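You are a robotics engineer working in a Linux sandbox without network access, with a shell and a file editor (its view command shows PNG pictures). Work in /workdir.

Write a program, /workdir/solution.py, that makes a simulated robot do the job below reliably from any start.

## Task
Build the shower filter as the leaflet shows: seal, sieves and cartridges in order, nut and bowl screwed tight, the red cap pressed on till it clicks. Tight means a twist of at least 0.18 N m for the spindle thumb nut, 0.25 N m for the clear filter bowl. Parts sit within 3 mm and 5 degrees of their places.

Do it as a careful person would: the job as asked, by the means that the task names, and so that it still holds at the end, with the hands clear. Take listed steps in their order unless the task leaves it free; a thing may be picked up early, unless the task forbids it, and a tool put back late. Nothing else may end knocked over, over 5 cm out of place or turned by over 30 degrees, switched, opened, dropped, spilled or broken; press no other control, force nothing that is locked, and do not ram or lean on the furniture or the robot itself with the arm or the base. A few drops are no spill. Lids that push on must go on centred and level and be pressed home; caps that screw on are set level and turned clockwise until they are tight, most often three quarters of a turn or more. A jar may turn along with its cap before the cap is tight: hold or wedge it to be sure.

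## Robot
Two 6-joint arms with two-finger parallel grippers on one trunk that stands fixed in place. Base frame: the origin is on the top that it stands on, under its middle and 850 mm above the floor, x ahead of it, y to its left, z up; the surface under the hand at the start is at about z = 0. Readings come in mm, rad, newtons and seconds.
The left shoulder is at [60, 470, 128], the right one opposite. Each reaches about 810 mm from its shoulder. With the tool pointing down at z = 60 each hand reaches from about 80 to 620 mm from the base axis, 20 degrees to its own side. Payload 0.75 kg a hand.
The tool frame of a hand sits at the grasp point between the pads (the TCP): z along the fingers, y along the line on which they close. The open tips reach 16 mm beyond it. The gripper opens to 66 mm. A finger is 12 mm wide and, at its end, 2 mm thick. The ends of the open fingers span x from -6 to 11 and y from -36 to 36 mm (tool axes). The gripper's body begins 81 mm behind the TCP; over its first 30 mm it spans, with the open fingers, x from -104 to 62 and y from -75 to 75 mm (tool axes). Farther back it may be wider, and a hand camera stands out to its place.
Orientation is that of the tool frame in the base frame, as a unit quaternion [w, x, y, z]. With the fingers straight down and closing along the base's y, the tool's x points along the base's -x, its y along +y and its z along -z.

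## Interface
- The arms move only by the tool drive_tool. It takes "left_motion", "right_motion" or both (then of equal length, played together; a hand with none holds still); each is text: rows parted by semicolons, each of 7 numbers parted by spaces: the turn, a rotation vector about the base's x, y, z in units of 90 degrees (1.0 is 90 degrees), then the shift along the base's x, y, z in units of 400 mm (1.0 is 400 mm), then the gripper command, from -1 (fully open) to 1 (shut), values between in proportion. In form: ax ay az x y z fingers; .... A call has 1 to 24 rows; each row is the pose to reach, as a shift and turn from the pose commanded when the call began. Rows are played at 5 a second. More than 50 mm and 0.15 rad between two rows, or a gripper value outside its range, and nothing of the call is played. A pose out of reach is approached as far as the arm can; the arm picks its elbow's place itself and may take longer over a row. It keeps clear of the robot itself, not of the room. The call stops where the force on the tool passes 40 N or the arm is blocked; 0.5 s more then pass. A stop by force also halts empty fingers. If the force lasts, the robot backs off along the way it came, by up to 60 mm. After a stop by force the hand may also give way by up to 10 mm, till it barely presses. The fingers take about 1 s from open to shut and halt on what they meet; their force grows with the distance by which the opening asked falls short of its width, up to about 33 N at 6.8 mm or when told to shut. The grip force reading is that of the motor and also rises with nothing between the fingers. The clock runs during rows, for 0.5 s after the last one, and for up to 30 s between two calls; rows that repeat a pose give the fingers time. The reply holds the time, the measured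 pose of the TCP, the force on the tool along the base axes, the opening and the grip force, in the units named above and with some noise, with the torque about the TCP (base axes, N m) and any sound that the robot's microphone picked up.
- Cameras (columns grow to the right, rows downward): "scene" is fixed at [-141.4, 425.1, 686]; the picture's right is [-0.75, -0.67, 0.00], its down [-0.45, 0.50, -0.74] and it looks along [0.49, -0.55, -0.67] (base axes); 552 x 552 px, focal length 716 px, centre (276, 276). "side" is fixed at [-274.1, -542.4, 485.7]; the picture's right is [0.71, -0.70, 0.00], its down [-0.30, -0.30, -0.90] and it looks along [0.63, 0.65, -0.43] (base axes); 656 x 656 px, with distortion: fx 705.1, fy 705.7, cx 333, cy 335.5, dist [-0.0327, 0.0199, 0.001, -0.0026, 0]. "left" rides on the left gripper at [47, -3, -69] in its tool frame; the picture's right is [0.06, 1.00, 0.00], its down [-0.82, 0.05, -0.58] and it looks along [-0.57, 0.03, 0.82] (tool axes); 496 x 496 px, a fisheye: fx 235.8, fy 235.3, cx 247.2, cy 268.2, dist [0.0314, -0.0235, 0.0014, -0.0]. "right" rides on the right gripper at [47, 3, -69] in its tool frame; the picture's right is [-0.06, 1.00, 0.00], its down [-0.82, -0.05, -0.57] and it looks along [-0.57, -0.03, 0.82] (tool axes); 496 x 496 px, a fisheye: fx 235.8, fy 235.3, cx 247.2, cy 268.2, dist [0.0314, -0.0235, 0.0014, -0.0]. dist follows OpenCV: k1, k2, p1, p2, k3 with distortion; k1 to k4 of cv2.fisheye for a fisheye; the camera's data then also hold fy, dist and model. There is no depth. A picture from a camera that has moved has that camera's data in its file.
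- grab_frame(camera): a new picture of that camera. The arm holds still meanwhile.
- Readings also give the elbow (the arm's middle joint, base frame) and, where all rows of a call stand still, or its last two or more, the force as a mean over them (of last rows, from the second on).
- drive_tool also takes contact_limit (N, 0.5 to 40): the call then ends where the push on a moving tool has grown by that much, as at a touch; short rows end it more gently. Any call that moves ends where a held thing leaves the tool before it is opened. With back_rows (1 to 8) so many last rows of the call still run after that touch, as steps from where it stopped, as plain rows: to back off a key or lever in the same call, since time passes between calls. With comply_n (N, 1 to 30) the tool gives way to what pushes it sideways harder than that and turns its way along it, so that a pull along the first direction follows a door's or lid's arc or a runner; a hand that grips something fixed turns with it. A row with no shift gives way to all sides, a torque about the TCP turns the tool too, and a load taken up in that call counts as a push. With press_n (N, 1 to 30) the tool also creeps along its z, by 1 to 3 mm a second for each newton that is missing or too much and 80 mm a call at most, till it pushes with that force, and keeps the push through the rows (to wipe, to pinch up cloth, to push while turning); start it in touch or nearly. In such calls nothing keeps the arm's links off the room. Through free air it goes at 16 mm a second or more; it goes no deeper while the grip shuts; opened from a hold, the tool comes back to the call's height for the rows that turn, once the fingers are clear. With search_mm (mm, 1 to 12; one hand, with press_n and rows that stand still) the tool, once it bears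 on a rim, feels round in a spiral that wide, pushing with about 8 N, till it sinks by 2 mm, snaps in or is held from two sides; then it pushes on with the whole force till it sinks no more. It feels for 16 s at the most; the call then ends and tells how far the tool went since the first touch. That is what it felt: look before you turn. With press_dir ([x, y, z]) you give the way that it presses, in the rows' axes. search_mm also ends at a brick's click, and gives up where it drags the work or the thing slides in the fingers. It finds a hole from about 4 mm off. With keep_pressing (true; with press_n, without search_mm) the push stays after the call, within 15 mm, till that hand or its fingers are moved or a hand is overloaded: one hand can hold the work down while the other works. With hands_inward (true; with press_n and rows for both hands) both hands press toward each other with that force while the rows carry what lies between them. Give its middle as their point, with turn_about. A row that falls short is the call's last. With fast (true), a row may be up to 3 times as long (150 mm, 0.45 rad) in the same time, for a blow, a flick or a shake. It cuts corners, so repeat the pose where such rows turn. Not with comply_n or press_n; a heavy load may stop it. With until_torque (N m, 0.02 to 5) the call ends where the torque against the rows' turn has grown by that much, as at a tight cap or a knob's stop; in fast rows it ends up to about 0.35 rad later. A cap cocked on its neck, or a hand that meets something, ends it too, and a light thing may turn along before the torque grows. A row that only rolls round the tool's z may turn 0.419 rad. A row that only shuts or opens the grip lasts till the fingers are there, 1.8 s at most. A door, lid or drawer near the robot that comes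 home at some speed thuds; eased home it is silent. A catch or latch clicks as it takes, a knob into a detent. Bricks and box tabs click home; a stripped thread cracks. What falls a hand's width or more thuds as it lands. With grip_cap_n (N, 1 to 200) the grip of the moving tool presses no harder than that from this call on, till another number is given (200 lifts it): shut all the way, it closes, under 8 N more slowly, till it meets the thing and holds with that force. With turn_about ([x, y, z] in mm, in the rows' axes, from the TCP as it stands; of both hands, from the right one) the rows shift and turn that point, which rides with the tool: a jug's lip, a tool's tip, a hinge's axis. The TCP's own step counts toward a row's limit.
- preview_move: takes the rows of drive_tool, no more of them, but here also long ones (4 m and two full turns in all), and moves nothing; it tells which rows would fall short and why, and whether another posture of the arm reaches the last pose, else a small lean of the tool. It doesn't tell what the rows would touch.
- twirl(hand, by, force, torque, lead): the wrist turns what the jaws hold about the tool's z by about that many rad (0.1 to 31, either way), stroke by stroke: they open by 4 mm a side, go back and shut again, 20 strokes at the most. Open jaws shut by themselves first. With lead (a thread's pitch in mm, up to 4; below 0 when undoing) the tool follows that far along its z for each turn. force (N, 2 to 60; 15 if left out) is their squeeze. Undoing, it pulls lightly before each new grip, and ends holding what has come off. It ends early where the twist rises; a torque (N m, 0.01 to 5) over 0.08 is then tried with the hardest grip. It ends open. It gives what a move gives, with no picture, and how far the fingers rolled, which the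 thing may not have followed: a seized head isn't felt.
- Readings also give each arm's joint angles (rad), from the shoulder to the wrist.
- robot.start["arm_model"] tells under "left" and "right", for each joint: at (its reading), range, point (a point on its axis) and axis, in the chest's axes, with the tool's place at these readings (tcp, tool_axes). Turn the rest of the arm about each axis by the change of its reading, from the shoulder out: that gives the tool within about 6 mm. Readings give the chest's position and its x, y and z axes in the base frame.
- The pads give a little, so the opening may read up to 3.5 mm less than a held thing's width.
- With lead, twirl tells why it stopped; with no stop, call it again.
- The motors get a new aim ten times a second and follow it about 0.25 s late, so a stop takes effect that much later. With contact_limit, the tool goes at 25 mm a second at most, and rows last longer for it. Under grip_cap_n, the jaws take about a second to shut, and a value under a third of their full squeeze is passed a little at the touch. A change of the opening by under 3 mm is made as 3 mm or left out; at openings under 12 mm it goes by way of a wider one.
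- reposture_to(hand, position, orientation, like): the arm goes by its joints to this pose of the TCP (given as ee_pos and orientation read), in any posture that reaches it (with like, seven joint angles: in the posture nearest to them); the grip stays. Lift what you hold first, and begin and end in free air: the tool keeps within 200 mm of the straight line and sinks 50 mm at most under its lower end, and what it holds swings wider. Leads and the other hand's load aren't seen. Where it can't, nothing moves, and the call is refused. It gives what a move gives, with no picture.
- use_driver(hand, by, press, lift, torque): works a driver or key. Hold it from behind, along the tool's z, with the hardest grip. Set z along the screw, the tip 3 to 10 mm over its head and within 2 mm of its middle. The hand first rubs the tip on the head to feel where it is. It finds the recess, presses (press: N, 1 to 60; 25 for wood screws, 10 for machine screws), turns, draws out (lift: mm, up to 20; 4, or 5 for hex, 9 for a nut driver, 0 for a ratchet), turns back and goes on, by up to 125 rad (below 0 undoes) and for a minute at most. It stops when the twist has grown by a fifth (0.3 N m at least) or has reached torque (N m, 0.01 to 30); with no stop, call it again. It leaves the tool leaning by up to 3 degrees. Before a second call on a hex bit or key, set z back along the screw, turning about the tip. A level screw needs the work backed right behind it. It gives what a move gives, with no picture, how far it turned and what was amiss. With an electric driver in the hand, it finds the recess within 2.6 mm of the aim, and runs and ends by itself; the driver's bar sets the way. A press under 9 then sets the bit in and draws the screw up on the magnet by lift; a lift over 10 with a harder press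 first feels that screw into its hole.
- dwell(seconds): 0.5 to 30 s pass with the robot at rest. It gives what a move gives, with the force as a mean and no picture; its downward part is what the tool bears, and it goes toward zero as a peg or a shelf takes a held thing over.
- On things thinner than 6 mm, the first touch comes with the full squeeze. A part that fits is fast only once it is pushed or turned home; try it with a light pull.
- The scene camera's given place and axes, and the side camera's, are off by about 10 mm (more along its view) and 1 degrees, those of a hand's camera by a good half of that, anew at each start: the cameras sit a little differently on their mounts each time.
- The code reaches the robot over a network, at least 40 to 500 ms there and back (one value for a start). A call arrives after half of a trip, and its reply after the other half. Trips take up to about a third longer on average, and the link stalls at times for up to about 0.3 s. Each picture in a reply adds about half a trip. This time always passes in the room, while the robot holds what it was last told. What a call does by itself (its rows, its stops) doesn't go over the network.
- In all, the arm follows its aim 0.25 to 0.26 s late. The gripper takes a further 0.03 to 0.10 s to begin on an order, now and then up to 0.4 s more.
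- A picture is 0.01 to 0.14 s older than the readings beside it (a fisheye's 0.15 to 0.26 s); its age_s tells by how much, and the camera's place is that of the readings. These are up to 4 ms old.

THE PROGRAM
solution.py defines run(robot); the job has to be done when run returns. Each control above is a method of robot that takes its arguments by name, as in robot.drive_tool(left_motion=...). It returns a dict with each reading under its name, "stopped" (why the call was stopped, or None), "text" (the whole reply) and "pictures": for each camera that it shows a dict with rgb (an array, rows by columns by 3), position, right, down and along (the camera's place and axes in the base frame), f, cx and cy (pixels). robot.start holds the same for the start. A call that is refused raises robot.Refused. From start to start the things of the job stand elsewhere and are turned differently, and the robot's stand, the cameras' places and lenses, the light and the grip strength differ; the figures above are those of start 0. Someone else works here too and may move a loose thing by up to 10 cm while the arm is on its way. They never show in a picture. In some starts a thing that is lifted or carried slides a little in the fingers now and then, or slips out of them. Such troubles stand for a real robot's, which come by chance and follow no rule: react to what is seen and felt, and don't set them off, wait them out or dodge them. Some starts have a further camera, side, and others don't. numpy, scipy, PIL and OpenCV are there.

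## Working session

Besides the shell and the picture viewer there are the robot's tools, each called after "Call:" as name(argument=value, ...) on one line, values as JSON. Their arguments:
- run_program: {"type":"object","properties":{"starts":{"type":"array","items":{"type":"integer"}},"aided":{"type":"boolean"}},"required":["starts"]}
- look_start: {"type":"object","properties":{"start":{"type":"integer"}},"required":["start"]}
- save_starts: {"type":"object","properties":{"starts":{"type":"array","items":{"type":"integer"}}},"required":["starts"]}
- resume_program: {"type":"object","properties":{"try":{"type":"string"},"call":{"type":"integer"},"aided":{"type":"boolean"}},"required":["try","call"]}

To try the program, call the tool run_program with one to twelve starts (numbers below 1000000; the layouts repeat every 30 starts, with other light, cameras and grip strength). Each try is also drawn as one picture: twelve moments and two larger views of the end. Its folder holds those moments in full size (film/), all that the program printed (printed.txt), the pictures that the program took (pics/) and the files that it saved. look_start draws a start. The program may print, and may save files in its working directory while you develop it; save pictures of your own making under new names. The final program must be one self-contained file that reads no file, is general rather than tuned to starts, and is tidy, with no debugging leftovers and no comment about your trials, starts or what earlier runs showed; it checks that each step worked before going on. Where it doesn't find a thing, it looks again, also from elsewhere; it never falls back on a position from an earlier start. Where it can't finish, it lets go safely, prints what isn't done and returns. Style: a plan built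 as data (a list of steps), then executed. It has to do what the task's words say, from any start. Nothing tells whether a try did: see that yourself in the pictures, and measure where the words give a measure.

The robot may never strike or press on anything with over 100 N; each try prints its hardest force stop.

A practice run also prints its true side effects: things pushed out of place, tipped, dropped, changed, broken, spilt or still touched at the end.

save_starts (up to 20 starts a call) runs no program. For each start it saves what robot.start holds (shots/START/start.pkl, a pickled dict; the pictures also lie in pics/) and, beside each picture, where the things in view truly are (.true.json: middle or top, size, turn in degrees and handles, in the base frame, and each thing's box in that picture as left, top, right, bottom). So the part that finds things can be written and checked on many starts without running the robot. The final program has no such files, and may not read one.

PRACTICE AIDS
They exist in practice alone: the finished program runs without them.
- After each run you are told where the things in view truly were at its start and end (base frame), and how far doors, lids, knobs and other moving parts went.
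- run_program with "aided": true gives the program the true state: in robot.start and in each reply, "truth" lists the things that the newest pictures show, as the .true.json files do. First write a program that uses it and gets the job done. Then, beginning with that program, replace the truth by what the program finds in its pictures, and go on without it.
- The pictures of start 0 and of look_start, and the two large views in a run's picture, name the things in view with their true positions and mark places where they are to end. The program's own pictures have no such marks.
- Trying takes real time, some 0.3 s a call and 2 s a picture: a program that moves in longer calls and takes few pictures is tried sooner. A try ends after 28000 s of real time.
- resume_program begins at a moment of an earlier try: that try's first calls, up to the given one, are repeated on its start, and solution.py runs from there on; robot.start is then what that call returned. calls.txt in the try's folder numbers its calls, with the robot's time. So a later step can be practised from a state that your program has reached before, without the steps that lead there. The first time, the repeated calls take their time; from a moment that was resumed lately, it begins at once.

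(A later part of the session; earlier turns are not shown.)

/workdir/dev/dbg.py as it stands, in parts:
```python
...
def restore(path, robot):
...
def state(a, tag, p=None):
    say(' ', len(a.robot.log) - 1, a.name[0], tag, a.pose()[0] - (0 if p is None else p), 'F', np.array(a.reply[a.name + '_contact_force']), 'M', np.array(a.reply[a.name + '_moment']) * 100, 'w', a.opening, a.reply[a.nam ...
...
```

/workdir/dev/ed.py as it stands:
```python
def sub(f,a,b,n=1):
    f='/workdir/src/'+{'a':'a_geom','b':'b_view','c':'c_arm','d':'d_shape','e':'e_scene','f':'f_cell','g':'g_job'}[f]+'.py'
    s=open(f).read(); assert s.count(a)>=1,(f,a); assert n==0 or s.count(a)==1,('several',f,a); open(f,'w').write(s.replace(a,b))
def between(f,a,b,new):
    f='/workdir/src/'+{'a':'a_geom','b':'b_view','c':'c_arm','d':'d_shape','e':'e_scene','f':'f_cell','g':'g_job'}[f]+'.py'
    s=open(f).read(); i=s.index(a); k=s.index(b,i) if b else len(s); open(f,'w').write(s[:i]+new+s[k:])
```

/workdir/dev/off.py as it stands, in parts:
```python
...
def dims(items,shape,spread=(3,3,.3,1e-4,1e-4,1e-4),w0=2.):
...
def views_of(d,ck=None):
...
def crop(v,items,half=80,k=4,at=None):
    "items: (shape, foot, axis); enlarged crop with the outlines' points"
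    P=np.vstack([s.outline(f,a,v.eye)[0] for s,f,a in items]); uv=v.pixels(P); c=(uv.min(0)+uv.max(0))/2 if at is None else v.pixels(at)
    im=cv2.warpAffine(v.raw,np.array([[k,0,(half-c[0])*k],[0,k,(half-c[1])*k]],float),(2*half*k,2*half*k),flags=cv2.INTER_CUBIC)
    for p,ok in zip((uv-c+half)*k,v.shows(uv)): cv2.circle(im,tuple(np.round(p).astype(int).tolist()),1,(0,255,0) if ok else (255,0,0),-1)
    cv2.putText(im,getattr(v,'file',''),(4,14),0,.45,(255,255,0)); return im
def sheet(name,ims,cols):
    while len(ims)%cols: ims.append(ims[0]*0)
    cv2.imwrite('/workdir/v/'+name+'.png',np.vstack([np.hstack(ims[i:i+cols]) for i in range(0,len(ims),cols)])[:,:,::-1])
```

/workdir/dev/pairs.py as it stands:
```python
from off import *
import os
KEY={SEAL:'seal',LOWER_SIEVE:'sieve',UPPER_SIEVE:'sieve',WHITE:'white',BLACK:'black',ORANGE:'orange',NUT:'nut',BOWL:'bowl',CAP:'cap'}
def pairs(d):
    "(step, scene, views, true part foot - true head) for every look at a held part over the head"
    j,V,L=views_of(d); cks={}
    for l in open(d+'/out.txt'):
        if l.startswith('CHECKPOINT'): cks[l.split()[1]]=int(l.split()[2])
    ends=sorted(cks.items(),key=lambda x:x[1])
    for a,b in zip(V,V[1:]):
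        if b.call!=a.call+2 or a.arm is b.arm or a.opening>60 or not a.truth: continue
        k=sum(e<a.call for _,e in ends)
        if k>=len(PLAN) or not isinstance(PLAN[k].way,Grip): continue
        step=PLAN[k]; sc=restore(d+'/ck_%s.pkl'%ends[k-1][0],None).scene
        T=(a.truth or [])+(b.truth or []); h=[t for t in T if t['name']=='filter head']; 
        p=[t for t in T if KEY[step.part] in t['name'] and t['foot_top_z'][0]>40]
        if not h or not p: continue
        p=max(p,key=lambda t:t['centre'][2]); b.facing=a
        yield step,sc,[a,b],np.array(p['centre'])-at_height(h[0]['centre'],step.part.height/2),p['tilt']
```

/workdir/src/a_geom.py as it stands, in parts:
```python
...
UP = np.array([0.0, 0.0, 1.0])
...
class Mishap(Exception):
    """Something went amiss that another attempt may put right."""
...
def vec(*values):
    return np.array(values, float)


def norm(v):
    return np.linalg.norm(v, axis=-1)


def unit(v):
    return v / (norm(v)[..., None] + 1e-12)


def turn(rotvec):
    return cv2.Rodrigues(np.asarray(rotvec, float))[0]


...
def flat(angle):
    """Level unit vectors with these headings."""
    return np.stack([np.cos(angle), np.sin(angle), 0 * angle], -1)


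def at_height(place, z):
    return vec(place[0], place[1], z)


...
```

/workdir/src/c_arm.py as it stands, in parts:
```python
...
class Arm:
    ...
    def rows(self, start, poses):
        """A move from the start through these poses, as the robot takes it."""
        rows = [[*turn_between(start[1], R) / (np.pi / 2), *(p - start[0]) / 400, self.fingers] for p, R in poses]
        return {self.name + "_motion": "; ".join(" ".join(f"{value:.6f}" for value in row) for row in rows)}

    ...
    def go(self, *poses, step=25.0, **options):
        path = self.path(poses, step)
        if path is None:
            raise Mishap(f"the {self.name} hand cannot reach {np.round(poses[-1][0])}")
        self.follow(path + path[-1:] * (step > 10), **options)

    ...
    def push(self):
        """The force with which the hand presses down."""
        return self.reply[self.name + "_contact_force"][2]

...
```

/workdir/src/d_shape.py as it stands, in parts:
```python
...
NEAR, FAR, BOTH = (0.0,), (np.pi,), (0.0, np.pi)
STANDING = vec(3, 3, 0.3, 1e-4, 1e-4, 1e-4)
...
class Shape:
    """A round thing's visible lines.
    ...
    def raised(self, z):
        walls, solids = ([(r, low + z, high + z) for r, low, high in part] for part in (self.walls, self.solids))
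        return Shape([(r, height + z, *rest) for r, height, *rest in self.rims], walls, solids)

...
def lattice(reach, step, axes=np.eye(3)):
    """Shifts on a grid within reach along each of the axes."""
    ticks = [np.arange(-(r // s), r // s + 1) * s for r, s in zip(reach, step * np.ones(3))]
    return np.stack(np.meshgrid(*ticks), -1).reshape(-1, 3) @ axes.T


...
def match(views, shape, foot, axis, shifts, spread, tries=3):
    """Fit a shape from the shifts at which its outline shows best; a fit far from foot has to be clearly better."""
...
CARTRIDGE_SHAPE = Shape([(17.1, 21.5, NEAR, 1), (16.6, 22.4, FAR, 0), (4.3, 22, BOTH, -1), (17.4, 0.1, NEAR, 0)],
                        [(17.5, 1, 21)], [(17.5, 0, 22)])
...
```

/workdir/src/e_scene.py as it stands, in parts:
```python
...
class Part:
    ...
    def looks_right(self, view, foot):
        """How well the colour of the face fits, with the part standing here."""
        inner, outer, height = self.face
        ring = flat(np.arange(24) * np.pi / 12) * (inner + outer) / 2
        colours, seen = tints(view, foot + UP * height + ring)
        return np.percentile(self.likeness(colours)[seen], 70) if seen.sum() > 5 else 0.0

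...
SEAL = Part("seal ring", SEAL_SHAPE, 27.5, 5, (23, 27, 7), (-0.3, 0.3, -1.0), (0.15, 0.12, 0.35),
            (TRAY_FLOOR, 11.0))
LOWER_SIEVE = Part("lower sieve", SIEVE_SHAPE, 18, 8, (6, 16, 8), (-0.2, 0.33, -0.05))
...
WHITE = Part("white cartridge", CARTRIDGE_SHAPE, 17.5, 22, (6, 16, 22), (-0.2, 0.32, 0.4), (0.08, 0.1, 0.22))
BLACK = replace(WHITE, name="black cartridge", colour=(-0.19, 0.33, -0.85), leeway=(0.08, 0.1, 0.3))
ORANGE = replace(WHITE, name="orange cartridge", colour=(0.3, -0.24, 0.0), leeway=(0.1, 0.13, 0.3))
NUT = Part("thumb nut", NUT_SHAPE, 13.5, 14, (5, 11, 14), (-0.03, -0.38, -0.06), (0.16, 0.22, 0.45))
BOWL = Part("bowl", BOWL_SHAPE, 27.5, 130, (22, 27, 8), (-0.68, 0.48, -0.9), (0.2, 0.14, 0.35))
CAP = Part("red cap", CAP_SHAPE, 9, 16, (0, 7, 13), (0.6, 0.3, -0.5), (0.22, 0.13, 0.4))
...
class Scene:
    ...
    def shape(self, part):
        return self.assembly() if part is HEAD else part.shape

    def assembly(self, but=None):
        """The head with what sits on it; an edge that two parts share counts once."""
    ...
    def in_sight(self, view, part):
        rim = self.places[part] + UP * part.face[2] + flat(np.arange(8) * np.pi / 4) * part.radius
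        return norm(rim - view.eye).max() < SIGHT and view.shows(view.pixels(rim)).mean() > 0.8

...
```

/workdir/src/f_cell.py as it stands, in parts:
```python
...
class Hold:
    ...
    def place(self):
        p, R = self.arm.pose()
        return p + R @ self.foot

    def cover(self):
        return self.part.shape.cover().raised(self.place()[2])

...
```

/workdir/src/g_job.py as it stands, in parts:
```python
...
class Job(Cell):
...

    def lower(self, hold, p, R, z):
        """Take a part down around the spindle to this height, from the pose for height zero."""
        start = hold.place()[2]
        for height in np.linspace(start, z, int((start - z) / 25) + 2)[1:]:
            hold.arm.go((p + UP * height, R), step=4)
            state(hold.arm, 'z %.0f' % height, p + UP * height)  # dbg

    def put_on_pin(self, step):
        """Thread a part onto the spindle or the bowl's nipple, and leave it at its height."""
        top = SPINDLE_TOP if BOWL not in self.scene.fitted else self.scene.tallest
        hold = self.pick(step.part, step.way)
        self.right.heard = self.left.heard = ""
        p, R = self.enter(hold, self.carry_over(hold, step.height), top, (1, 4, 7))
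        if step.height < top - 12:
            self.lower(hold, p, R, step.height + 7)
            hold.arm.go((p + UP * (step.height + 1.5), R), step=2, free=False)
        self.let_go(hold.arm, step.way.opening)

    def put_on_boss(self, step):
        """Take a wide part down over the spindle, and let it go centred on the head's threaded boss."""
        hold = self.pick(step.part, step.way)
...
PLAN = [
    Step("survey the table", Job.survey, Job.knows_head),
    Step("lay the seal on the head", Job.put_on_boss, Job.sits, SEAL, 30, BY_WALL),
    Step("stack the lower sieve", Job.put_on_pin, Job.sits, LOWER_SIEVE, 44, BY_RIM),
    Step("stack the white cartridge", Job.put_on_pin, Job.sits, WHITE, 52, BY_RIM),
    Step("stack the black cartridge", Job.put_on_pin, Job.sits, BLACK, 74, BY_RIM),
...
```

Call:
resume_program(try="038_start13", call=104, aided=true)

```text
start 13: the program ran to its end; ended at 363 s after 174 calls; force stops 0; side effects: sf sieve0 is still touched; picture: runs/039_start13/film.png
truly, at the start (base frame, mm): filter head middle [278.0, -70.0, 71.0], turned -88.0 degrees; seal ring middle [262.0, -296.0, 14.0], turned -92.0 degrees; sieve disc middle [337.0, 190.0, 8.0], turned -90.0 degrees; sieve disc middle [337.0, 130.0, 8.0], turned -90.0 degrees; white floss cartridge middle [265.0, 99.0, 15.0], turned -90.0 degrees; black carbon cartridge middle [265.0, 221.0, 15.0], turned -90.0 degrees; orange bead cartridge middle [265.0, 160.0, 15.0], turned -90.0 degrees; spindle thumb nut middle [260.0, -206.0, 11.0], turned -92.0 degrees; clear filter bowl middle [331.0, -213.0, 69.0], turned -92.0 degrees; red vent cap middle [337.0, -298.0, 12.0], turned -92.0 degrees; cartridge tray middle [300.0, 160.0, 6.0],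 turned -90.0 degrees; filter parts tray middle [298.0, -252.0, 6.0], turned -92.0 degrees; shower filter leaflet middle [550.0, -50.0, 133.0], turned -90.0 degrees
truly, at the end (base frame, mm): filter head middle [276.0, -65.0, 71.0], turned -89.0 degrees; seal ring middle [276.0, -65.0, 33.0], turned -29.0 degrees; sieve disc middle [276.0, -64.0, 139.0], turned -90.0 degrees; sieve disc middle [337.0, 130.0, 8.0], turned -90.0 degrees; white floss cartridge middle [265.0, 99.0, 15.0], turned -90.0 degrees; black carbon cartridge middle [265.0, 221.0, 15.0], turned -90.0 degrees; orange bead cartridge middle [265.0, 160.0, 15.0], turned -90.0 degrees; spindle thumb nut middle [259.0, -210.0, 11.0], turned -91.0 degrees; clear filter bowl middle [331.0, -216.0, 69.0], turned -91.0 degrees; red vent cap middle [337.0, -301.0, 12.0], turned -91.0 degrees; filter parts tray middle [298.0, -256.0, 6.0], turned -91.0 degrees; cartridge tray middle [300.0, 160.0, 6.0], turned -90.0 degrees; shower filter leaflet middle [550.0, -50.0, 133.0], turned -90.0 degrees
```

```bash
cd /workdir && cat runs/039_start13/out.txt
```

```text
   find white cartridge 0.57 [262.2  98.7   4. ] 5
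   find orange cartridge 0.59 [262.6 160.5   4. ] 3
   find upper sieve 0.84 [334.6 129.9   4. ] 2
   find lower sieve 0.8 [334.9 190.    4. ] 2
  close up lower sieve [334.5 190.3   4. ] [-0.4  0.2  0. ] 0.84
  11 l down [-0.1  0.2  0.7] F [ 0.6 -1.   1.7] M [-3.  8. -7.] w 48.0 0.1  
  13 l shut [ 0.1 -0.8  1.6] F [-0.5 -0.8  0.4] M [ 0. -3.  4.] w 32.8 9.8  
   in hand [ 7.1 -0.2 18.2] change [-3.3 -0.2 -0.3] [ 0.3  0.2 -0.2] 0.86 32.8
  swing 1.1102230246251565e-16
   in hand [ 6.9 -0.  18.8] change [-0.3  0.1  0.6] [ 0.1 -0.5 -0.1] 0.86 32.8
   head [273.1 -63.9  -0.3] moved [ 0.1  0.1 -0.3] 0.54
   in hand [ 6.5  0.  19.1] change [-0.3  0.1  0.3] [ 0.2 -0.9 -0.1] 0.76 32.8
   head [273.  -64.3  -0.1] moved [-0.2 -0.4 -0.1] 0.64
  off [ 0.2  0.7 -0.3] tilt [-0.8 -0.3 57.3]
  32 l depth 1 [-0.5  0.3  0.8] F [ 0.8 -0.8  2.6] M [14.  2.  0.] w 32.8 10.4  
  33 l depth 4 [0.2 0.5 0. ] F [ 0.2 -0.7  2.1] M [ 9.  4. -3.] w 32.8 10.1  
  34 l depth 7 [-0.1  0.6  0.3] F [ 0.3 -0.3  1.4] M [13.  5.  3.] w 32.8 10.2  
0 aside [0. 0.] before [ -0.2   0.1 129.6] after [  1.1  -1.7 127.2] push 8.7 CAUGHT
1 aside [-0.3  0.3] before [  0.3  -0.2 128. ] after [ -0.2   0.  120.4] push 1.3 
2 aside [ 0.  -0.6] before [  0.5  -0.5 126.8] after [  1.1  -2.  125.2] push 10.1 CAUGHT
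3 aside [0.4 0.5] before [  0.2   0.3 126.3] after [  0.9   0.  120.6] push 1.9 
4 aside [-0.8 -0.1] before [ -0.2  -0.9 127. ] after [ -0.1  -0.2 119.3] push 2.0 
5 aside [ 0.8 -0.5] before [  0.6   0.2 125.7] after [  0.7  -0.2 120.2] push 1.3 
6 aside [-0.3  0.9] before [ -0.3   0.3 125.3] after [ -0.2   0.3 121. ] push 2.1 
7 aside [-0.5 -0.9] before [ -0.1  -0.9 127.8] after [  0.2  -2.2 125. ] push 9.4 CAUGHT
8 aside [1.1 0.4] before [  0.5   0.2 126.8] after [  0.4   0.3 121. ] push 2.0 
9 aside [-1.1  0.5] before [ -0.8   0.5 126.6] after [ -0.4   0.3 121.2] push 2.7 
   in hand [ 6.1  0.1 16.1] change [-0.5  0.1 -3. ] [-1.6 -0.1  1.1] 0.74 32.8
   head [272.4 -63.9  -0.1] moved [-0.5  0.5 -0.1] 0.55
off [  0.1   1.4 132.9]
10 aside [ 0.5 -1.1] before [  0.1  -0.9 130.1] after [  0.6  -0.9 121.2] push 2.3 
11 aside [0.4 1.3] before [  0.7   0.1 128. ] after [  0.1   0.8 119.6] push 1.0 
12 aside [-1.2 -0.7] before [ -0.9  -0.5 127. ] after [ -0.   -1.9 123.9] push 8.9 CAUGHT
13 aside [ 1.4 -0.3] before [  0.7  -0.5 128.7] after [  0.9  -0.9 120.6] push 2.4 
14 aside [-0.9  1.2] before [ -0.7   0.8 127. ] after [ -0.3   0.4 122.3] push 1.3 
15 aside [-0.2 -1.5] before [  0.1  -0.9 128.6] after [  0.4  -2.1 123.9] push 6.0 CAUGHT
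16 aside [1.2 1. ] before [  0.8   0.  127.7] after [  0.6   0.2 121.2] push 2.3 
17 aside [-1.6  0.1] before [ -1.   -0.3 127. ] after [ -0.4  -1.6 123.4] push 8.2 
18 aside [ 1.2 -1.2] before [  0.8   0.  127.8] after [  1.2  -1.5 123. ] push 3.9 
19 aside [-0.1  1.7] before [  0.1   0.8 126.7] after [  0.1   1.1 120.7] push 1.5 
   in hand [ 5.5 -0.1 14.4] change [-0.6 -0.2 -1.7] [ 0.5  0.3 -0.3] 0.85 32.8
   head [272.2 -63.7   0.1] moved [-0.2  0.2  0.1] 0.57
off [  0.    1.  137.8]
20 aside [-0. -0.] before [  0.2   0.6 129.6] after [  0.3   0.  121.4] push 1.8 
21 aside [0.4 0.1] before [  0.2  -0.5 126.6] after [  0.2   0.4 120.7] push 1.2 
22 aside [-0.5  0.3] before [ -0.2   0.6 125.7] after [ -0.5   0.3 120.7] push 1.8 
23 aside [ 0.2 -0.7] before [ -0.   -0.4 127.4] after [  0.5   0.1 119.8] push 2.3 
24 aside [0.4 0.7] before [  0.3   0.5 126.4] after [  0.4   0.6 120.8] push 2.5 
25 aside [-0.9 -0.3] before [ -0.2  -0.5 127.7] after [ -0.6   0.4 120.2] push 2.7 
26 aside [ 0.9 -0.4] before [  0.7  -0.5 131.7] after [  1.7  -1.7 123.1] push 7.6 
27 aside [-0.4  1. ] before [ -0.7   0.3 127.4] after [  0.1   0.6 121.2] push 1.7 
28 aside [-0.4 -1.1] before [  0.3  -1.  129.2] after [  0.2  -1.2 122.8] push 4.1 
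29 aside [1.1 0.6] before [  0.8   0.4 126.3] after [  0.6   0.4 120.7] push 1.8 
   in hand [ 5.5 -0.  14.2] change [ 0.   0.  -0.2] [ 0.   0.5 -0. ] 0.91 32.8
   head [272.7 -63.6  -0.3] moved [ 0.5  0.1 -0.3] 0.55
off [  0.1   0.7 135.4]
30 aside [-1.2  0.3] before [ -0.4   0.4 126.8] after [ -0.4   0.2 122.8] push 3.3 
31 aside [ 0.7 -1.1] before [  0.7  -1.  128.6] after [  0.8  -1.5 121. ] push 2.8 
32 aside [0.2 1.4] before [  0.2   0.5 125.4] after [  0.9   0.6 122.8] push 4.3 
33 aside [-1.1 -0.9] before [ -0.5  -0.5 127.9] after [  0.2  -1.1 122.8] push 4.1 
34 aside [ 1.5 -0.1] before [  0.9  -0.5 127. ] after [  1.1  -1.4 122.6] push 6.4 
35 aside [-1.1  1.1] before [ -0.7   0.6 126.1] after [ -0.5   0.3 120.7] push 1.1 
36 aside [ 0.  -1.6] before [  0.6  -2.2 131.5] after [  0.7  -3.  123.1] push 7.9 
37 aside [1.1 1.2] before [  1.    0.1 125.9] after [  0.4   0.6 121. ] push 0.5 
38 aside [-1.7 -0.2] before [ -0.7  -0.9 126.9] after [ -0.4  -0.9 122.6] push 5.1 
39 aside [ 1.4 -1.1] before [  1.3  -1.4 129.6] after [  1.2  -2.1 122.5] push 8.0 
   in hand [ 5.4  0.  14.1] change [-0.2  0.  -0.1] [ 0.3  0.  -0.2] 0.86 32.8
   head [272.8 -64.5  -0.1] moved [ 0.1 -0.9 -0.1] 0.57
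off [ -0.3   1.4 135.4]
```

```bash
cd /workdir/dev && python3 - <<'E'
from ed import *
between('g','    def lower(self','    def put_on_pin', '''    def lower(self, hold, p, R, z):
        """Take a part down around the spindle to this height, from the pose for height zero.

        A load bends the wrist forward, so a part that is held back a little frees itself where it rubs.
        """
        arm, start = hold.arm, hold.place()[2]
        back = -1.4 * at_height(R[:, 2], 0)
        asides = [back] + [back * 1.5 + flat(2.4 * k) * 0.3 * k for k in range(6)]
        for height in np.linspace(start, z, int((start - z) / 18) + 2)[1:]:
            arm.go((p + asides[0] + UP * height, R), step=4, free=False)
            state(arm, 'z %.0f' % height, p + UP * height)  # dbg
            while arm.push() > 5.5 and hold.place()[2] > height + 3.5:
                asides.pop(0)
                if not asides:
                    raise Mishap(f"the {hold.part.name} does not go down")
                arm.go((p + asides[0] + UP * (hold.place()[2] + 6), R), step=3, free=False)
                arm.go((p + asides[0] + UP * height, R), step=3, free=False)
                state(arm, 'again z %.0f' % height, p + UP * height)  # dbg

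''')
sub('g','''            self.lower(hold, p, R, step.height + 7)
            hold.arm.go((p + UP * (step.height + 1.5), R), step=2, free=False)
''','''            self.lower(hold, p, R, step.height + 7)
            self.lower(hold, p, R, step.height + 1.5)
''')
E
cd ..; grep -n "find white\|STEP\|MISHAP\|close up white" runs/038_start7/out.txt | head -40;  grep -n "find white\|STEP\|MISHAP\|close up white" runs/038_start12/out.txt | head -40; cat dev/t5.py | head -40
```

```text
1:STEP survey the table 0
7:   find white cartridge 0.38 [ 207.6 -268.5    4. ] 3
16:   find white cartridge 0.42 [244.3 131.2   4. ] 5
23:   find white cartridge 0.24 [ 278.8 -229.4    4. ] 2
29:   find white cartridge 0.48 [169.8 100.3   4. ] 4
34:   find white cartridge 0.25 [ 302.1 -173.9    4. ] 2
39:   find white cartridge 0.49 [170.5 100.9   4. ] 5
46:STEP lay the seal on the head 0
47:   find white cartridge 0.0 None 1
75:STEP stack the lower sieve 0
76:   find white cartridge 0.32 [171.   98.9   4. ] 4
104:STEP stack the white cartridge 0
105:   find white cartridge 0.29 [ 251.2 -198.9    4. ] 3
106:   find white cartridge 0.49 [167.2 100.1   4. ] 2
107:   find white cartridge 0.0 None 1
108:   find white cartridge 0.19 [ 327.7 -190.3    4. ] 2
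109:   find white cartridge 0.24 [ 212.1 -134.2    4. ] 4
110:   find white cartridge 0.22 [ 170.3 -217.9    4. ] 2
111:   find white cartridge 0.42 [239.7 193.5   4. ] 5
112:   find white cartridge 0.42 [168.9 100.5   4. ] 2
113:   find white cartridge 0.0 None 1
114:   find white cartridge 0.44 [169.4 101.    4. ] 3
115:   find white cartridge 0.31 [242.7 198.4   4. ] 5
116:   find white cartridge 0.3 [235.1 202.4   4. ] 2
117:MISHAP the white cartridge is nowhere to be seen
118:STEP stack the white cartridge 1
123:   find white cartridge 0.25 [ 252.7 -201.1    4. ] 3
124:   find white cartridge 0.47 [168.5 100.9   4. ] 2
125:   find white cartridge 0.0 None 1
126:   find white cartridge 0.16 [ 331.8 -188.4    0. ] 2
127:   find white cartridge 0.29 [ 210.2 -134.     4. ] 3
128:   find white cartridge 0.24 [ 170.5 -217.1    4. ] 2
129:   find white cartridge 0.42 [239.7 193.1   4. ] 4
130:   find white cartridge 0.47 [169.2 101.    4. ] 3
131:   find white cartridge 0.17 [377.9 134.3   0. ] 3
132:   find white cartridge 0.44 [235.1 195.1   4. ] 3
133:   find white cartridge 0.34 [242.4 197.8   4. ] 5
134:   find white cartridge 0.28 [235.1 202.9   4. ] 2
135:MISHAP the white cartridge is nowhere to be seen
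136:STEP stack the white cartridge 2
1:STEP survey the table 0
7:   find white cartridge 0.0 None 1
16:   find white cartridge 0.5 [330.2 131.6   4. ] 5
27:   find white cartridge 0.55 [329.6 130.    4. ] 6
37:   find white cartridge 0.51 [327.9 190.    4. ] 6
44:STEP lay the seal on the head 0
76:STEP stack the lower sieve 0
95:MISHAP the left hand has met something
96:STEP stack the lower sieve 1
127:STEP stack the white cartridge 0
130:   find white cartridge 0.45 [328.2 190.    4. ] 4
131:   find white cartridge 0.43 [327.9 194.    4. ] 5
132:   find white cartridge 0.4 [260.6 100.9   4. ] 2
133:   find white cartridge 0.57 [331.3 188.4   4. ] 5
137:   find white cartridge 0.44 [260.1  99.8   4. ] 5
138:   find white cartridge 0.49 [327.7 194.    4. ] 5
139:   find white cartridge 0.41 [260.6 100.9   4. ] 2
140:   find white cartridge 0.32 [263.1 101.4   4. ] 5
141:   find white cartridge 0.49 [322.  195.5   4. ] 4
142:   find white cartridge 0.6 [261.7 100.2   4. ] 5
144:   find white cartridge 0.41 [261.3 100.4   4. ] 5
145:   find white cartridge 0.49 [261.5  99.7   4. ] 5
146:   find white cartridge 0.43 [260.7 100.6   4. ] 3
147:   find white cartridge 0.55 [331.3 188.4   4. ] 5
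151:   find white cartridge 0.48 [260.8 100.    4. ] 5
152:   find white cartridge 0.46 [327.6 194.1   4. ] 5
153:   find white cartridge 0.4 [260.7 100.3   4. ] 2
154:   find white cartridge 0.33 [261.6  98.8   4. ] 5
155:   find white cartridge 0.5 [321.9 195.3   4. ] 4
156:   find white cartridge 0.5 [261.7  99.9   4. ] 4
158:   find white cartridge 0.38 [261.5 100.6   4. ] 4
159:   find white cartridge 0.48 [262. 100.   4.] 5
160:   find white cartridge 0.43 [260.7 100.7   4. ] 4
161:   find white cartridge 0.54 [331.1 188.3   4. ] 5
165:   find white cartridge 0.42 [334.7 196.3   4. ] 5
166:MISHAP the white cartridge does not show clearly
167:STEP stack the white cartridge 1
175:   find white cartridge 0.48 [260.9 100.3   4. ] 5
176:   find white cartridge 0.48 [327.7 194.3   4. ] 5
177:   find white cartridge 0.38 [260.7 100.5   4. ] 2
from pairs import *
import time
D=[(d[-8:],)+x for d in sys.argv[1:] for x in pairs(d) if x[3][2]<x[1].tallest+9]
H=[]
for d,step,sc,vs,rel,tilt in D:
    cover=step.part.shape.cover().raised(rel[2])
    h,_,s1=match(vs,sc.assembly()+cover,sc.head,UP,lattice((12,12,0),.8),STANDING*vec(1,1,3,1,1,1))
    if BOWL in sc.fitted: h=match(vs,NIPPLE_SHAPE.raised(35)+cover,h,UP,lattice((2.4,2.4,0),.4),[1,1,1,1e-4,1e-4,1e-4])[0]
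    H.append(h)
for reaches,tries in (((2.5,2,1.5,1.5),3),((4,3,2,1.5,1.5),3),((2.5,2.5,2,2,1.5,1.5),3),((3,3,2.5,2,1.5,1.5),5)):
    fit.__defaults__=(reaches,); rng=np.random.default_rng(0); out={}; t=time.time()
    for (d,step,sc,vs,rel,tilt),h in zip(D,H):
      for k in range(2):
        f,ax,sh=match(vs,step.part.shape,h+rel+rng.normal(0,1.2,3),unit(UP+rng.normal(0,.015,3)),lattice((4,1,4),.6,vs[0].tool),[3,3,3,.08,.08,.08],tries)
        out.setdefault(step.part.name.split()[-1],[]).append(np.r_[norm((f+(ax-UP)*step.part.height/2-h-rel)[:2]),sh])
    print(reaches,tries,'%.0fs'%(time.time()-t))
    for n,o in out.items(): o=np.array(o); print('  ',n,len(o),'rms %.2f max %.1f >1.8: %d'%(np.sqrt(np.mean(o[:,0]**2)),o[:,0].max(),(o[:,0]>1.8).sum()),'share',np.percentile(o[:,1],[0,10,50]))
```

```bash
cd /workdir/dev && cat > loose.py <<'E'
from off import *
NAMES={'white floss cartridge':WHITE,'black carbon cartridge':BLACK,'orange bead cartridge':ORANGE,'sieve disc':LOWER_SIEVE,'spindle thumb nut':NUT,'clear filter bowl':BOWL,'red vent cap':CAP,'seal ring':SEAL}
def loose(d,upto=10**9):
    "(job, view, [(part, true foot in the calibrated frame)])"
    j,V,L=views_of('/workdir/runs/'+d); N={t['name']:np.array(t['centre']) for t in L[0][2]['truth']}
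    a,b=N['cartridge tray'],N['filter parts tray']; c,e=(at_height(t,6) for t in j.scene.trays)
    Rz=turn(UP*(np.arctan2(*(c-e)[1::-1])-np.arctan2(*(a-b)[1::-1]))); m=lambda p: Rz@(np.array(p)-(a+b)/2)+(c+e)/2
    out=[]
    for v in V:
        if v.call>upto: break
        items=[]
        for t in v.truth or []:
            if t['name'] in NAMES and t['foot_top_z'][0]<14 and t['tilt']<3:
                P=NAMES[t['name']]; f=at_height(m(t['centre']),t['foot_top_z'][0]); j.scene.places[P]=f
                if j.scene.in_sight(v,P): items.append((P,f))
        out.append((j,v,items))
    return out
E
cat > w1.py <<'E'
from loose import *
ims=[]
for d in ('038_start7','038_start12','038_start39','038_start13'):
    D=loose(d,260); rows=[(v,f) for j,v,it in D for P,f in it if P is WHITE]
    rows.sort(key=lambda r: norm(r[0].eye-r[1])); 
    for v,f in [rows[int(k)] for k in np.linspace(0,len(rows)-1,5)]:
        foot,_,sh=match([v],WHITE.shape,f,UP,lattice((3,3,0),.8),STANDING,2)
        im=crop(v,[(WHITE.shape,foot,UP)],half=40,k=4); cv2.putText(im,'%.2f c%.2f d%.0f'%(sh,WHITE.looks_right(v,foot),norm(v.eye-f)),(4,310),0,.5,(255,255,0)); ims.append(im)
sheet('w',ims,5)
E
python3 w1.py
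```

```text
(no output)
```

View /workdir/v/w.png

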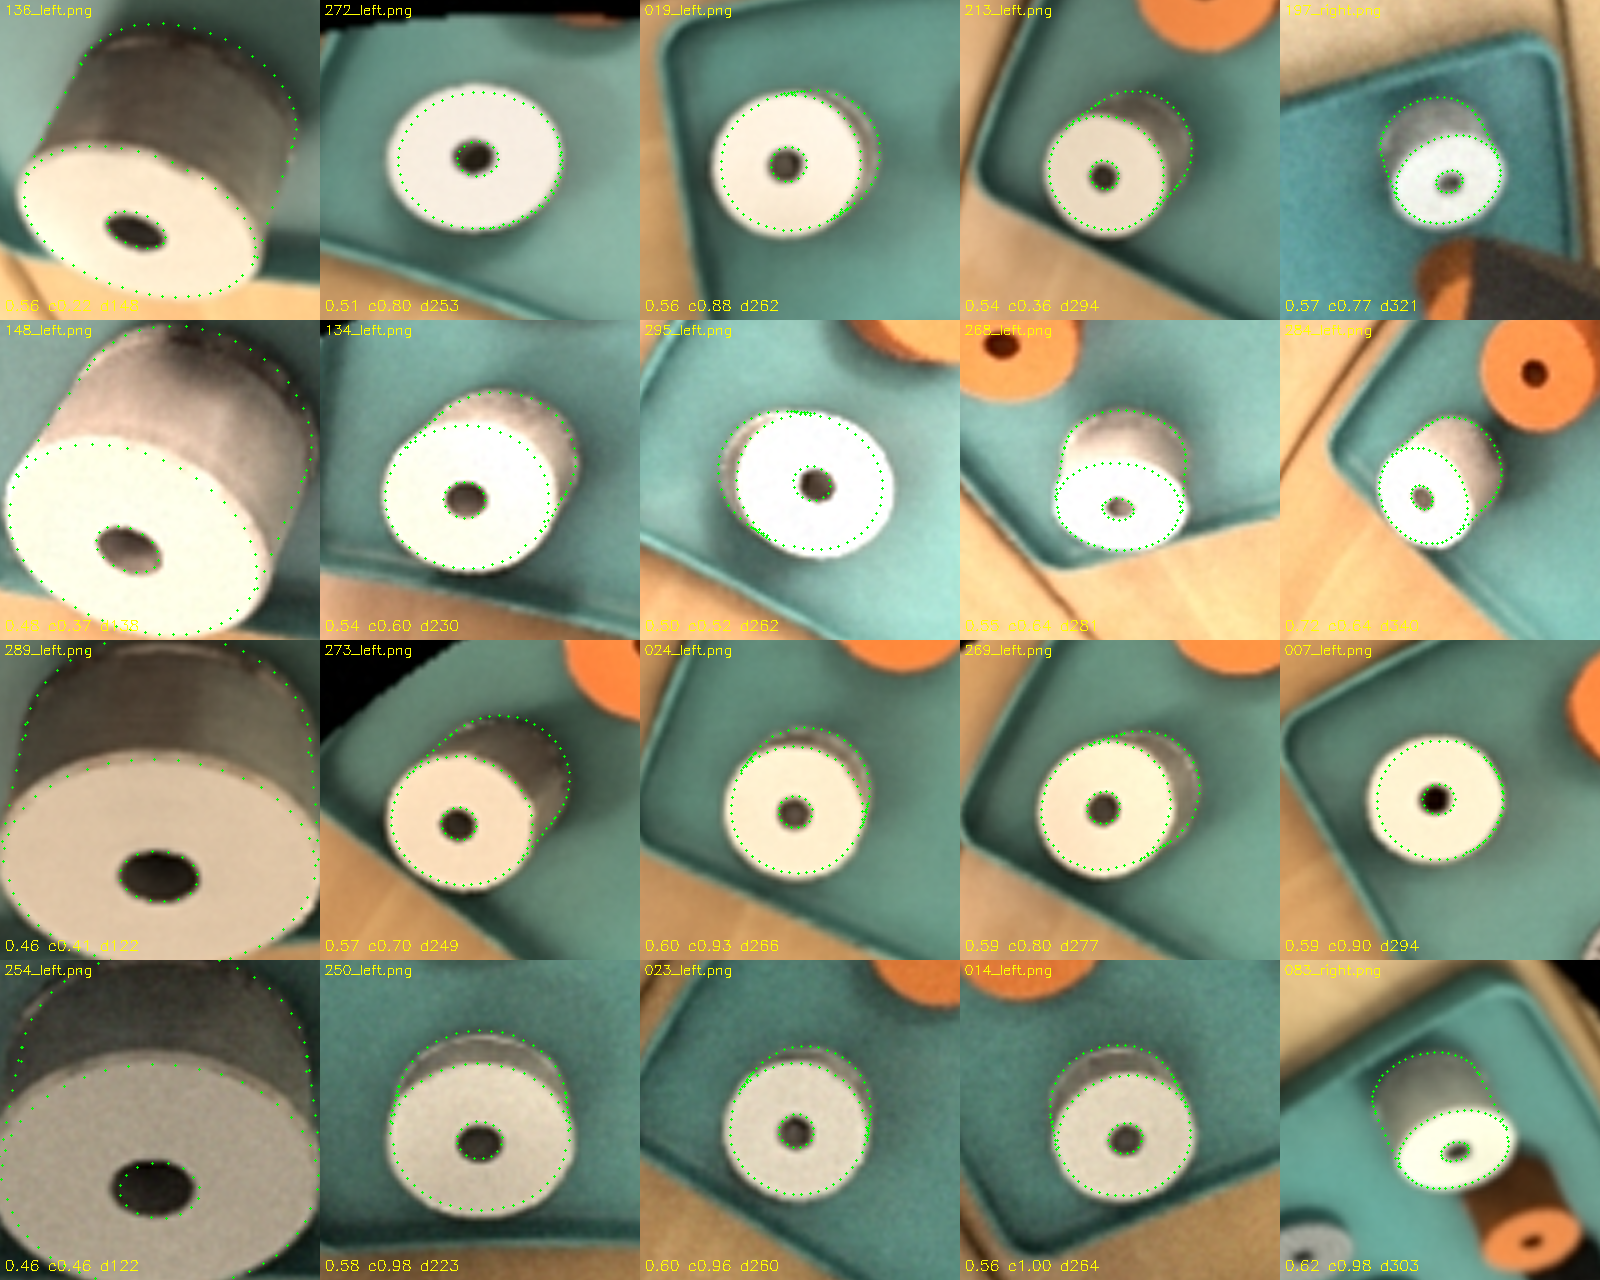

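```bash
cd /workdir/dev && cat > w2.py <<'E'
from loose import *
D=[x for d in ('038_start7','038_start12','038_start39','038_start13','038_start14','038_start16') for x in loose(d,420)]
base=Shape([(17.6, 21.8, NEAR, 1), (17.6, 22, FAR, 0), (4.1, 22, BOTH, -1), (17.5, 0.1, NEAR, 0)],[(17.7, 1, 21)], [(17.5, 0, 22)])
for P in (WHITE,BLACK,ORANGE):
  for lo,hi in ((0,170),(170,280),(280,400)):
    rows=[(v,f) for j,v,it in D for Q,f in it if Q is P and lo<norm(v.eye-f)<hi][:40]
    items=[([v],match([v],base,f,UP,lattice((3,3,0),.8),STANDING,2)[0],UP) for v,f in rows]
    print(P.name,lo,len(items),end=' '); dims(items,base)
E
python3 w2.py; cat old_shape.txt | head -20
```

```text
white cartridge 0 20  rims [(18.1, 21.5), (17.8, 21.9), (4.2, 22.3), (17.9, 0.8)] walls [17.8] agree [0.88, 1.0, 1.0, 0.64, 0.82]
white cartridge 170 40  rims [(18.4, 20.9), (18.3, 21.4), (3.8, 21.7), (18.2, 1.2)] walls [18.3] agree [0.89, 1.0, 1.0, 0.78, 0.88]
white cartridge 280 40  rims [(18.4, 21.1), (18.3, 21.8), (3.5, 22.0), (18.1, 1.2)] walls [17.9] agree [0.97, 1.0, 1.0, 0.83, 0.71]
black cartridge 0 4  rims [(17.8, 21.2), (17.7, 21.8), (4.2, 22.2), (17.9, 0.7)] walls [17.7] agree [0.43, 0.94, 1.0, 1.0, 1.0]
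black cartridge 170 40  rims [(17.0, 19.4), (17.9, 21.3), (3.9, 22.6), (18.2, 2.3)] walls [18.2] agree [0.64, 1.0, 1.0, 0.95, 0.98]
black cartridge 280 17  rims [(17.7, 21.3), (17.8, 21.2), (3.7, 22.3), (17.7, 1.2)] walls [17.8] agree [0.62, 0.95, 0.97, 0.99, 0.97]
orange cartridge 0 10  rims [(17.8, 21.2), (17.7, 21.9), (4.2, 22.3), (17.9, 0.7)] walls [17.7] agree [0.73, 1.0, 1.0, 0.76, 0.89]
orange cartridge 170 40  rims [(18.2, 21.3), (18.2, 21.8), (3.8, 22.1), (17.9, 1.0)] walls [18.0] agree [0.96, 1.0, 1.0, 0.85, 0.88]
orange cartridge 280 28  rims [(18.1, 21.4), (17.7, 22.7), (3.6, 22.1), (17.2, 0.4)] walls [17.7] agree [0.98, 0.98, 1.0, 0.67, 0.88]


# ---------------------------------------------------------------- round things

class Shape:
    """A round thing's visible lines: rims (radius, height, face) and walls (radius, low, high).

    A rim's face is 1 where it bounds a top, -1 an underside; 0 shows its near half only.
    """

    def __init__(self, radius, height, rims, walls=()):
        self.radius, self.height, self.rims, self.walls = radius, height, rims, walls

    def outline(self, foot, axis, eye):
        """Points and tangents in runs of four, and the number of the line that each lies on."""
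        up = (eye - foot) @ axis
        away = max(norm(eye - foot - up * axis), 1e-3)
        front = (eye - foot - up * axis) / away
        side = np.cross(axis, front)
        points, tangents, lines = [], [], []
```

```bash
cd /workdir/dev && cat pairs.py; cat > w3.py <<'E'
from pairs import *
ds=['/workdir/runs/'+d for d in ('038_start39','038_start13','038_start14','038_start16','036_start0','036_start5','036_start9','036_start11')]
D=[(d[-8:],)+x for d in ds for x in pairs(d) if x[3][2]<x[1].tallest+9 and 'cartr' in x[0].part.name]
H=[match(vs,sc.assembly()+step.part.shape.cover().raised(rel[2]),sc.head,UP,lattice((12,12,0),.8),STANDING*vec(1,1,3,1,1,1))[0] for d,step,sc,vs,rel,tilt in D]
A=Shape([(17.8, 21.3, NEAR, 1), (17.7, 21.8, FAR, 0), (4.15, 22.2, BOTH, -1), (17.9, 0.7, NEAR, 0)],[(17.85, 1, 21)], [(17.9, 0, 22)])
for name,S in (('old',CARTRIDGE_SHAPE),('new',A)):
    rng=np.random.default_rng(0); out={}; items=[]
    for (d,step,sc,vs,rel,tilt),h in zip(D,H):
        f,ax,sh=match(vs,S,h+rel+rng.normal(0,1.2,3),unit(UP+rng.normal(0,.015,3)),lattice((4,1,4),.6,vs[0].tool),[3,3,3,.08,.08,.08],5)
        e=f+(ax-UP)*11-h-rel; items.append((vs,f,ax))
        out.setdefault(step.part.name.split()[0],[]).append(np.r_[norm(e[:2]),sh,e,(ax-UP)*57.3])
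    for n,o in out.items(): o=np.array(o); print(name,n,len(o),'rms %.2f max %.1f'%(np.sqrt(np.mean(o[:,0]**2)),o[:,0].max()),'share',np.percentile(o[:,1],[0,10,50]),'mean',o[:,2:].mean(0))
    dims(items,S,(3,3,3,.08,.08,.08))
E
python3 w3.py
```

```text
from off import *
import os
KEY={SEAL:'seal',LOWER_SIEVE:'sieve',UPPER_SIEVE:'sieve',WHITE:'white',BLACK:'black',ORANGE:'orange',NUT:'nut',BOWL:'bowl',CAP:'cap'}
def pairs(d):
    "(step, scene, views, true part foot - true head) for every look at a held part over the head"
    j,V,L=views_of(d); cks={}
    for l in open(d+'/out.txt'):
        if l.startswith('CHECKPOINT'): cks[l.split()[1]]=int(l.split()[2])
    ends=sorted(cks.items(),key=lambda x:x[1])
    for a,b in zip(V,V[1:]):
        if b.call!=a.call+2 or a.arm is b.arm or a.opening>60 or not a.truth: continue
        k=sum(e<a.call for _,e in ends)
        if k>=len(PLAN) or not isinstance(PLAN[k].way,Grip): continue
        step=PLAN[k]; sc=restore(d+'/ck_%s.pkl'%ends[k-1][0],None).scene
        T=(a.truth or [])+(b.truth or []); h=[t for t in T if t['name']=='filter head']; 
        p=[t for t in T if KEY[step.part] in t['name'] and t['foot_top_z'][0]>40]
        if not h or not p: continue
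        p=max(p,key=lambda t:t['centre'][2]); b.facing=a
        yield step,sc,[a,b],np.array(p['centre'])-at_height(h[0]['centre'],step.part.height/2),p['tilt']
old white 32 rms 0.93 max 1.7 share [0.54 0.6  0.72] mean [ 0.06 -0.26  0.48  0.26 -0.78 -0.02]
old black 21 rms 0.64 max 1.2 share [0.73 0.75 0.82] mean [-0.06 -0.12  0.2   0.35 -0.79 -0.01]
old orange 20 rms 0.65 max 1.1 share [0.74 0.78 0.83] mean [-0.07  0.34  0.45  0.33 -0.58 -0.01]
 rims [(17.0, 21.3), (16.6, 22.5), (4.4, 22.0), (17.5, 0.1)] walls [17.6] agree [0.71, 0.8, 0.91, 0.73, 0.68]
new white 32 rms 1.51 max 3.9 share [0.47 0.53 0.59] mean [ 0.18 -0.71  0.35 -0.56 -0.22 -0.02]
new black 21 rms 0.87 max 1.5 share [0.59 0.63 0.7 ] mean [ 0.09 -0.39  0.06  0.09  0.35 -0.01]
new orange 20 rms 0.63 max 1.0 share [0.62 0.63 0.7 ] mean [-0.01  0.24  0.32  0.03 -0.61 -0.03]
 rims [(17.1, 21.3), (16.7, 22.5), (4.4, 22.0), (17.5, 0.3)] walls [17.6] agree [0.57, 0.78, 0.89, 0.74, 0.65]
```

```bash
cd /workdir/dev && cat > w4.py <<'E'
from pairs import *
A=Shape([(17.9, 21.3, NEAR, 1), (17.8, 21.8, FAR, 0), (4.1, 22.2, BOTH, -1), (17.9, 0.7, NEAR, 0)],[(17.85, 1, 21)], [(17.9, 0, 22)])
O=CARTRIDGE_SHAPE; items=[]; ims=[]
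for d in ('038_start39','038_start13','038_start14','038_start16','036_start0','036_start5','036_start9','036_start11'):
    d='/workdir/runs/'+d; j,V,L=views_of(d); cks={l.split()[1]:int(l.split()[2]) for l in open(d+'/out.txt') if l.startswith('CHECKPOINT')}
    out=[]
    for k in (4,5,6):
        step=PLAN[k-1]; sc=restore(d+'/ck_s%d.pkl'%k,None).scene; vs=[v for v in V if v.call<=cks['s%d'%k]][-2:]; seat=at_height(sc.head,step.height)
        for S in (O,A):
            shape=S+sc.assembly(but=step.part).cover().raised(-step.height)
            foot,axis,share=match(vs,shape,seat,UP,lattice((1.6,1.6,9),.8),[1,1,3,.03,.03,.03]); out.append('%.2f(%.1f)'%(share,foot[2]-seat[2]))
        items.append((vs,foot,axis)); out.append('|')
    print(d[-10:],*out)
dims(items,A,(1,1,3,.03,.03,.03))
for step,sc,vs,rel,tilt in pairs('/workdir/runs/038_start14'):
    if step.part in (WHITE,ORANGE) and len(ims)<8 and rel[2]<150:
        f,ax,sh=match(vs,O,sc.head+rel,UP,lattice((4,1,4),.6,vs[0].tool),[3,3,3,.08,.08,.08],5)
        ims+=[crop(v,[(A,f,ax)],half=66,k=3) for v in vs]
sheet('w',ims,4)
E
python3 w4.py
```

```text
38_start39 0.77(1.5) 0.91(1.5) | 0.84(1.2) 0.84(1.1) | 0.84(1.3) 0.85(1.2) |
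38_start13 0.79(0.8) 0.89(0.6) | 0.80(0.8) 0.75(0.6) | 0.84(0.8) 0.90(0.7) |
38_start14 0.74(1.4) 0.86(1.4) | 0.89(1.1) 0.81(0.8) | 0.86(0.9) 0.85(0.9) |
38_start16 0.79(0.8) 0.88(0.8) | 0.89(1.0) 0.82(0.8) | 0.78(0.8) 0.88(0.7) |
036_start0 0.76(1.5) 0.90(1.0) | 0.81(0.8) 0.70(0.4) | 0.81(0.5) 0.84(0.5) |
036_start5 0.76(1.3) 0.91(1.1) | 0.82(1.2) 0.77(1.1) | 0.81(1.0) 0.89(0.9) |
036_start9 0.83(1.4) 0.87(1.1) | 0.82(1.2) 0.74(1.1) | 0.88(0.9) 0.87(0.8) |
36_start11 0.78(1.0) 0.94(0.7) | 0.88(0.8) 0.83(0.5) | 0.82(0.7) 0.89(0.6) |
 rims [(18.0, 21.5), (17.6, 21.8), (4.3, 22.5), (17.4, 0.3)] walls [17.5] agree [0.76, 0.88, 0.73, 0.85, 0.89]
```

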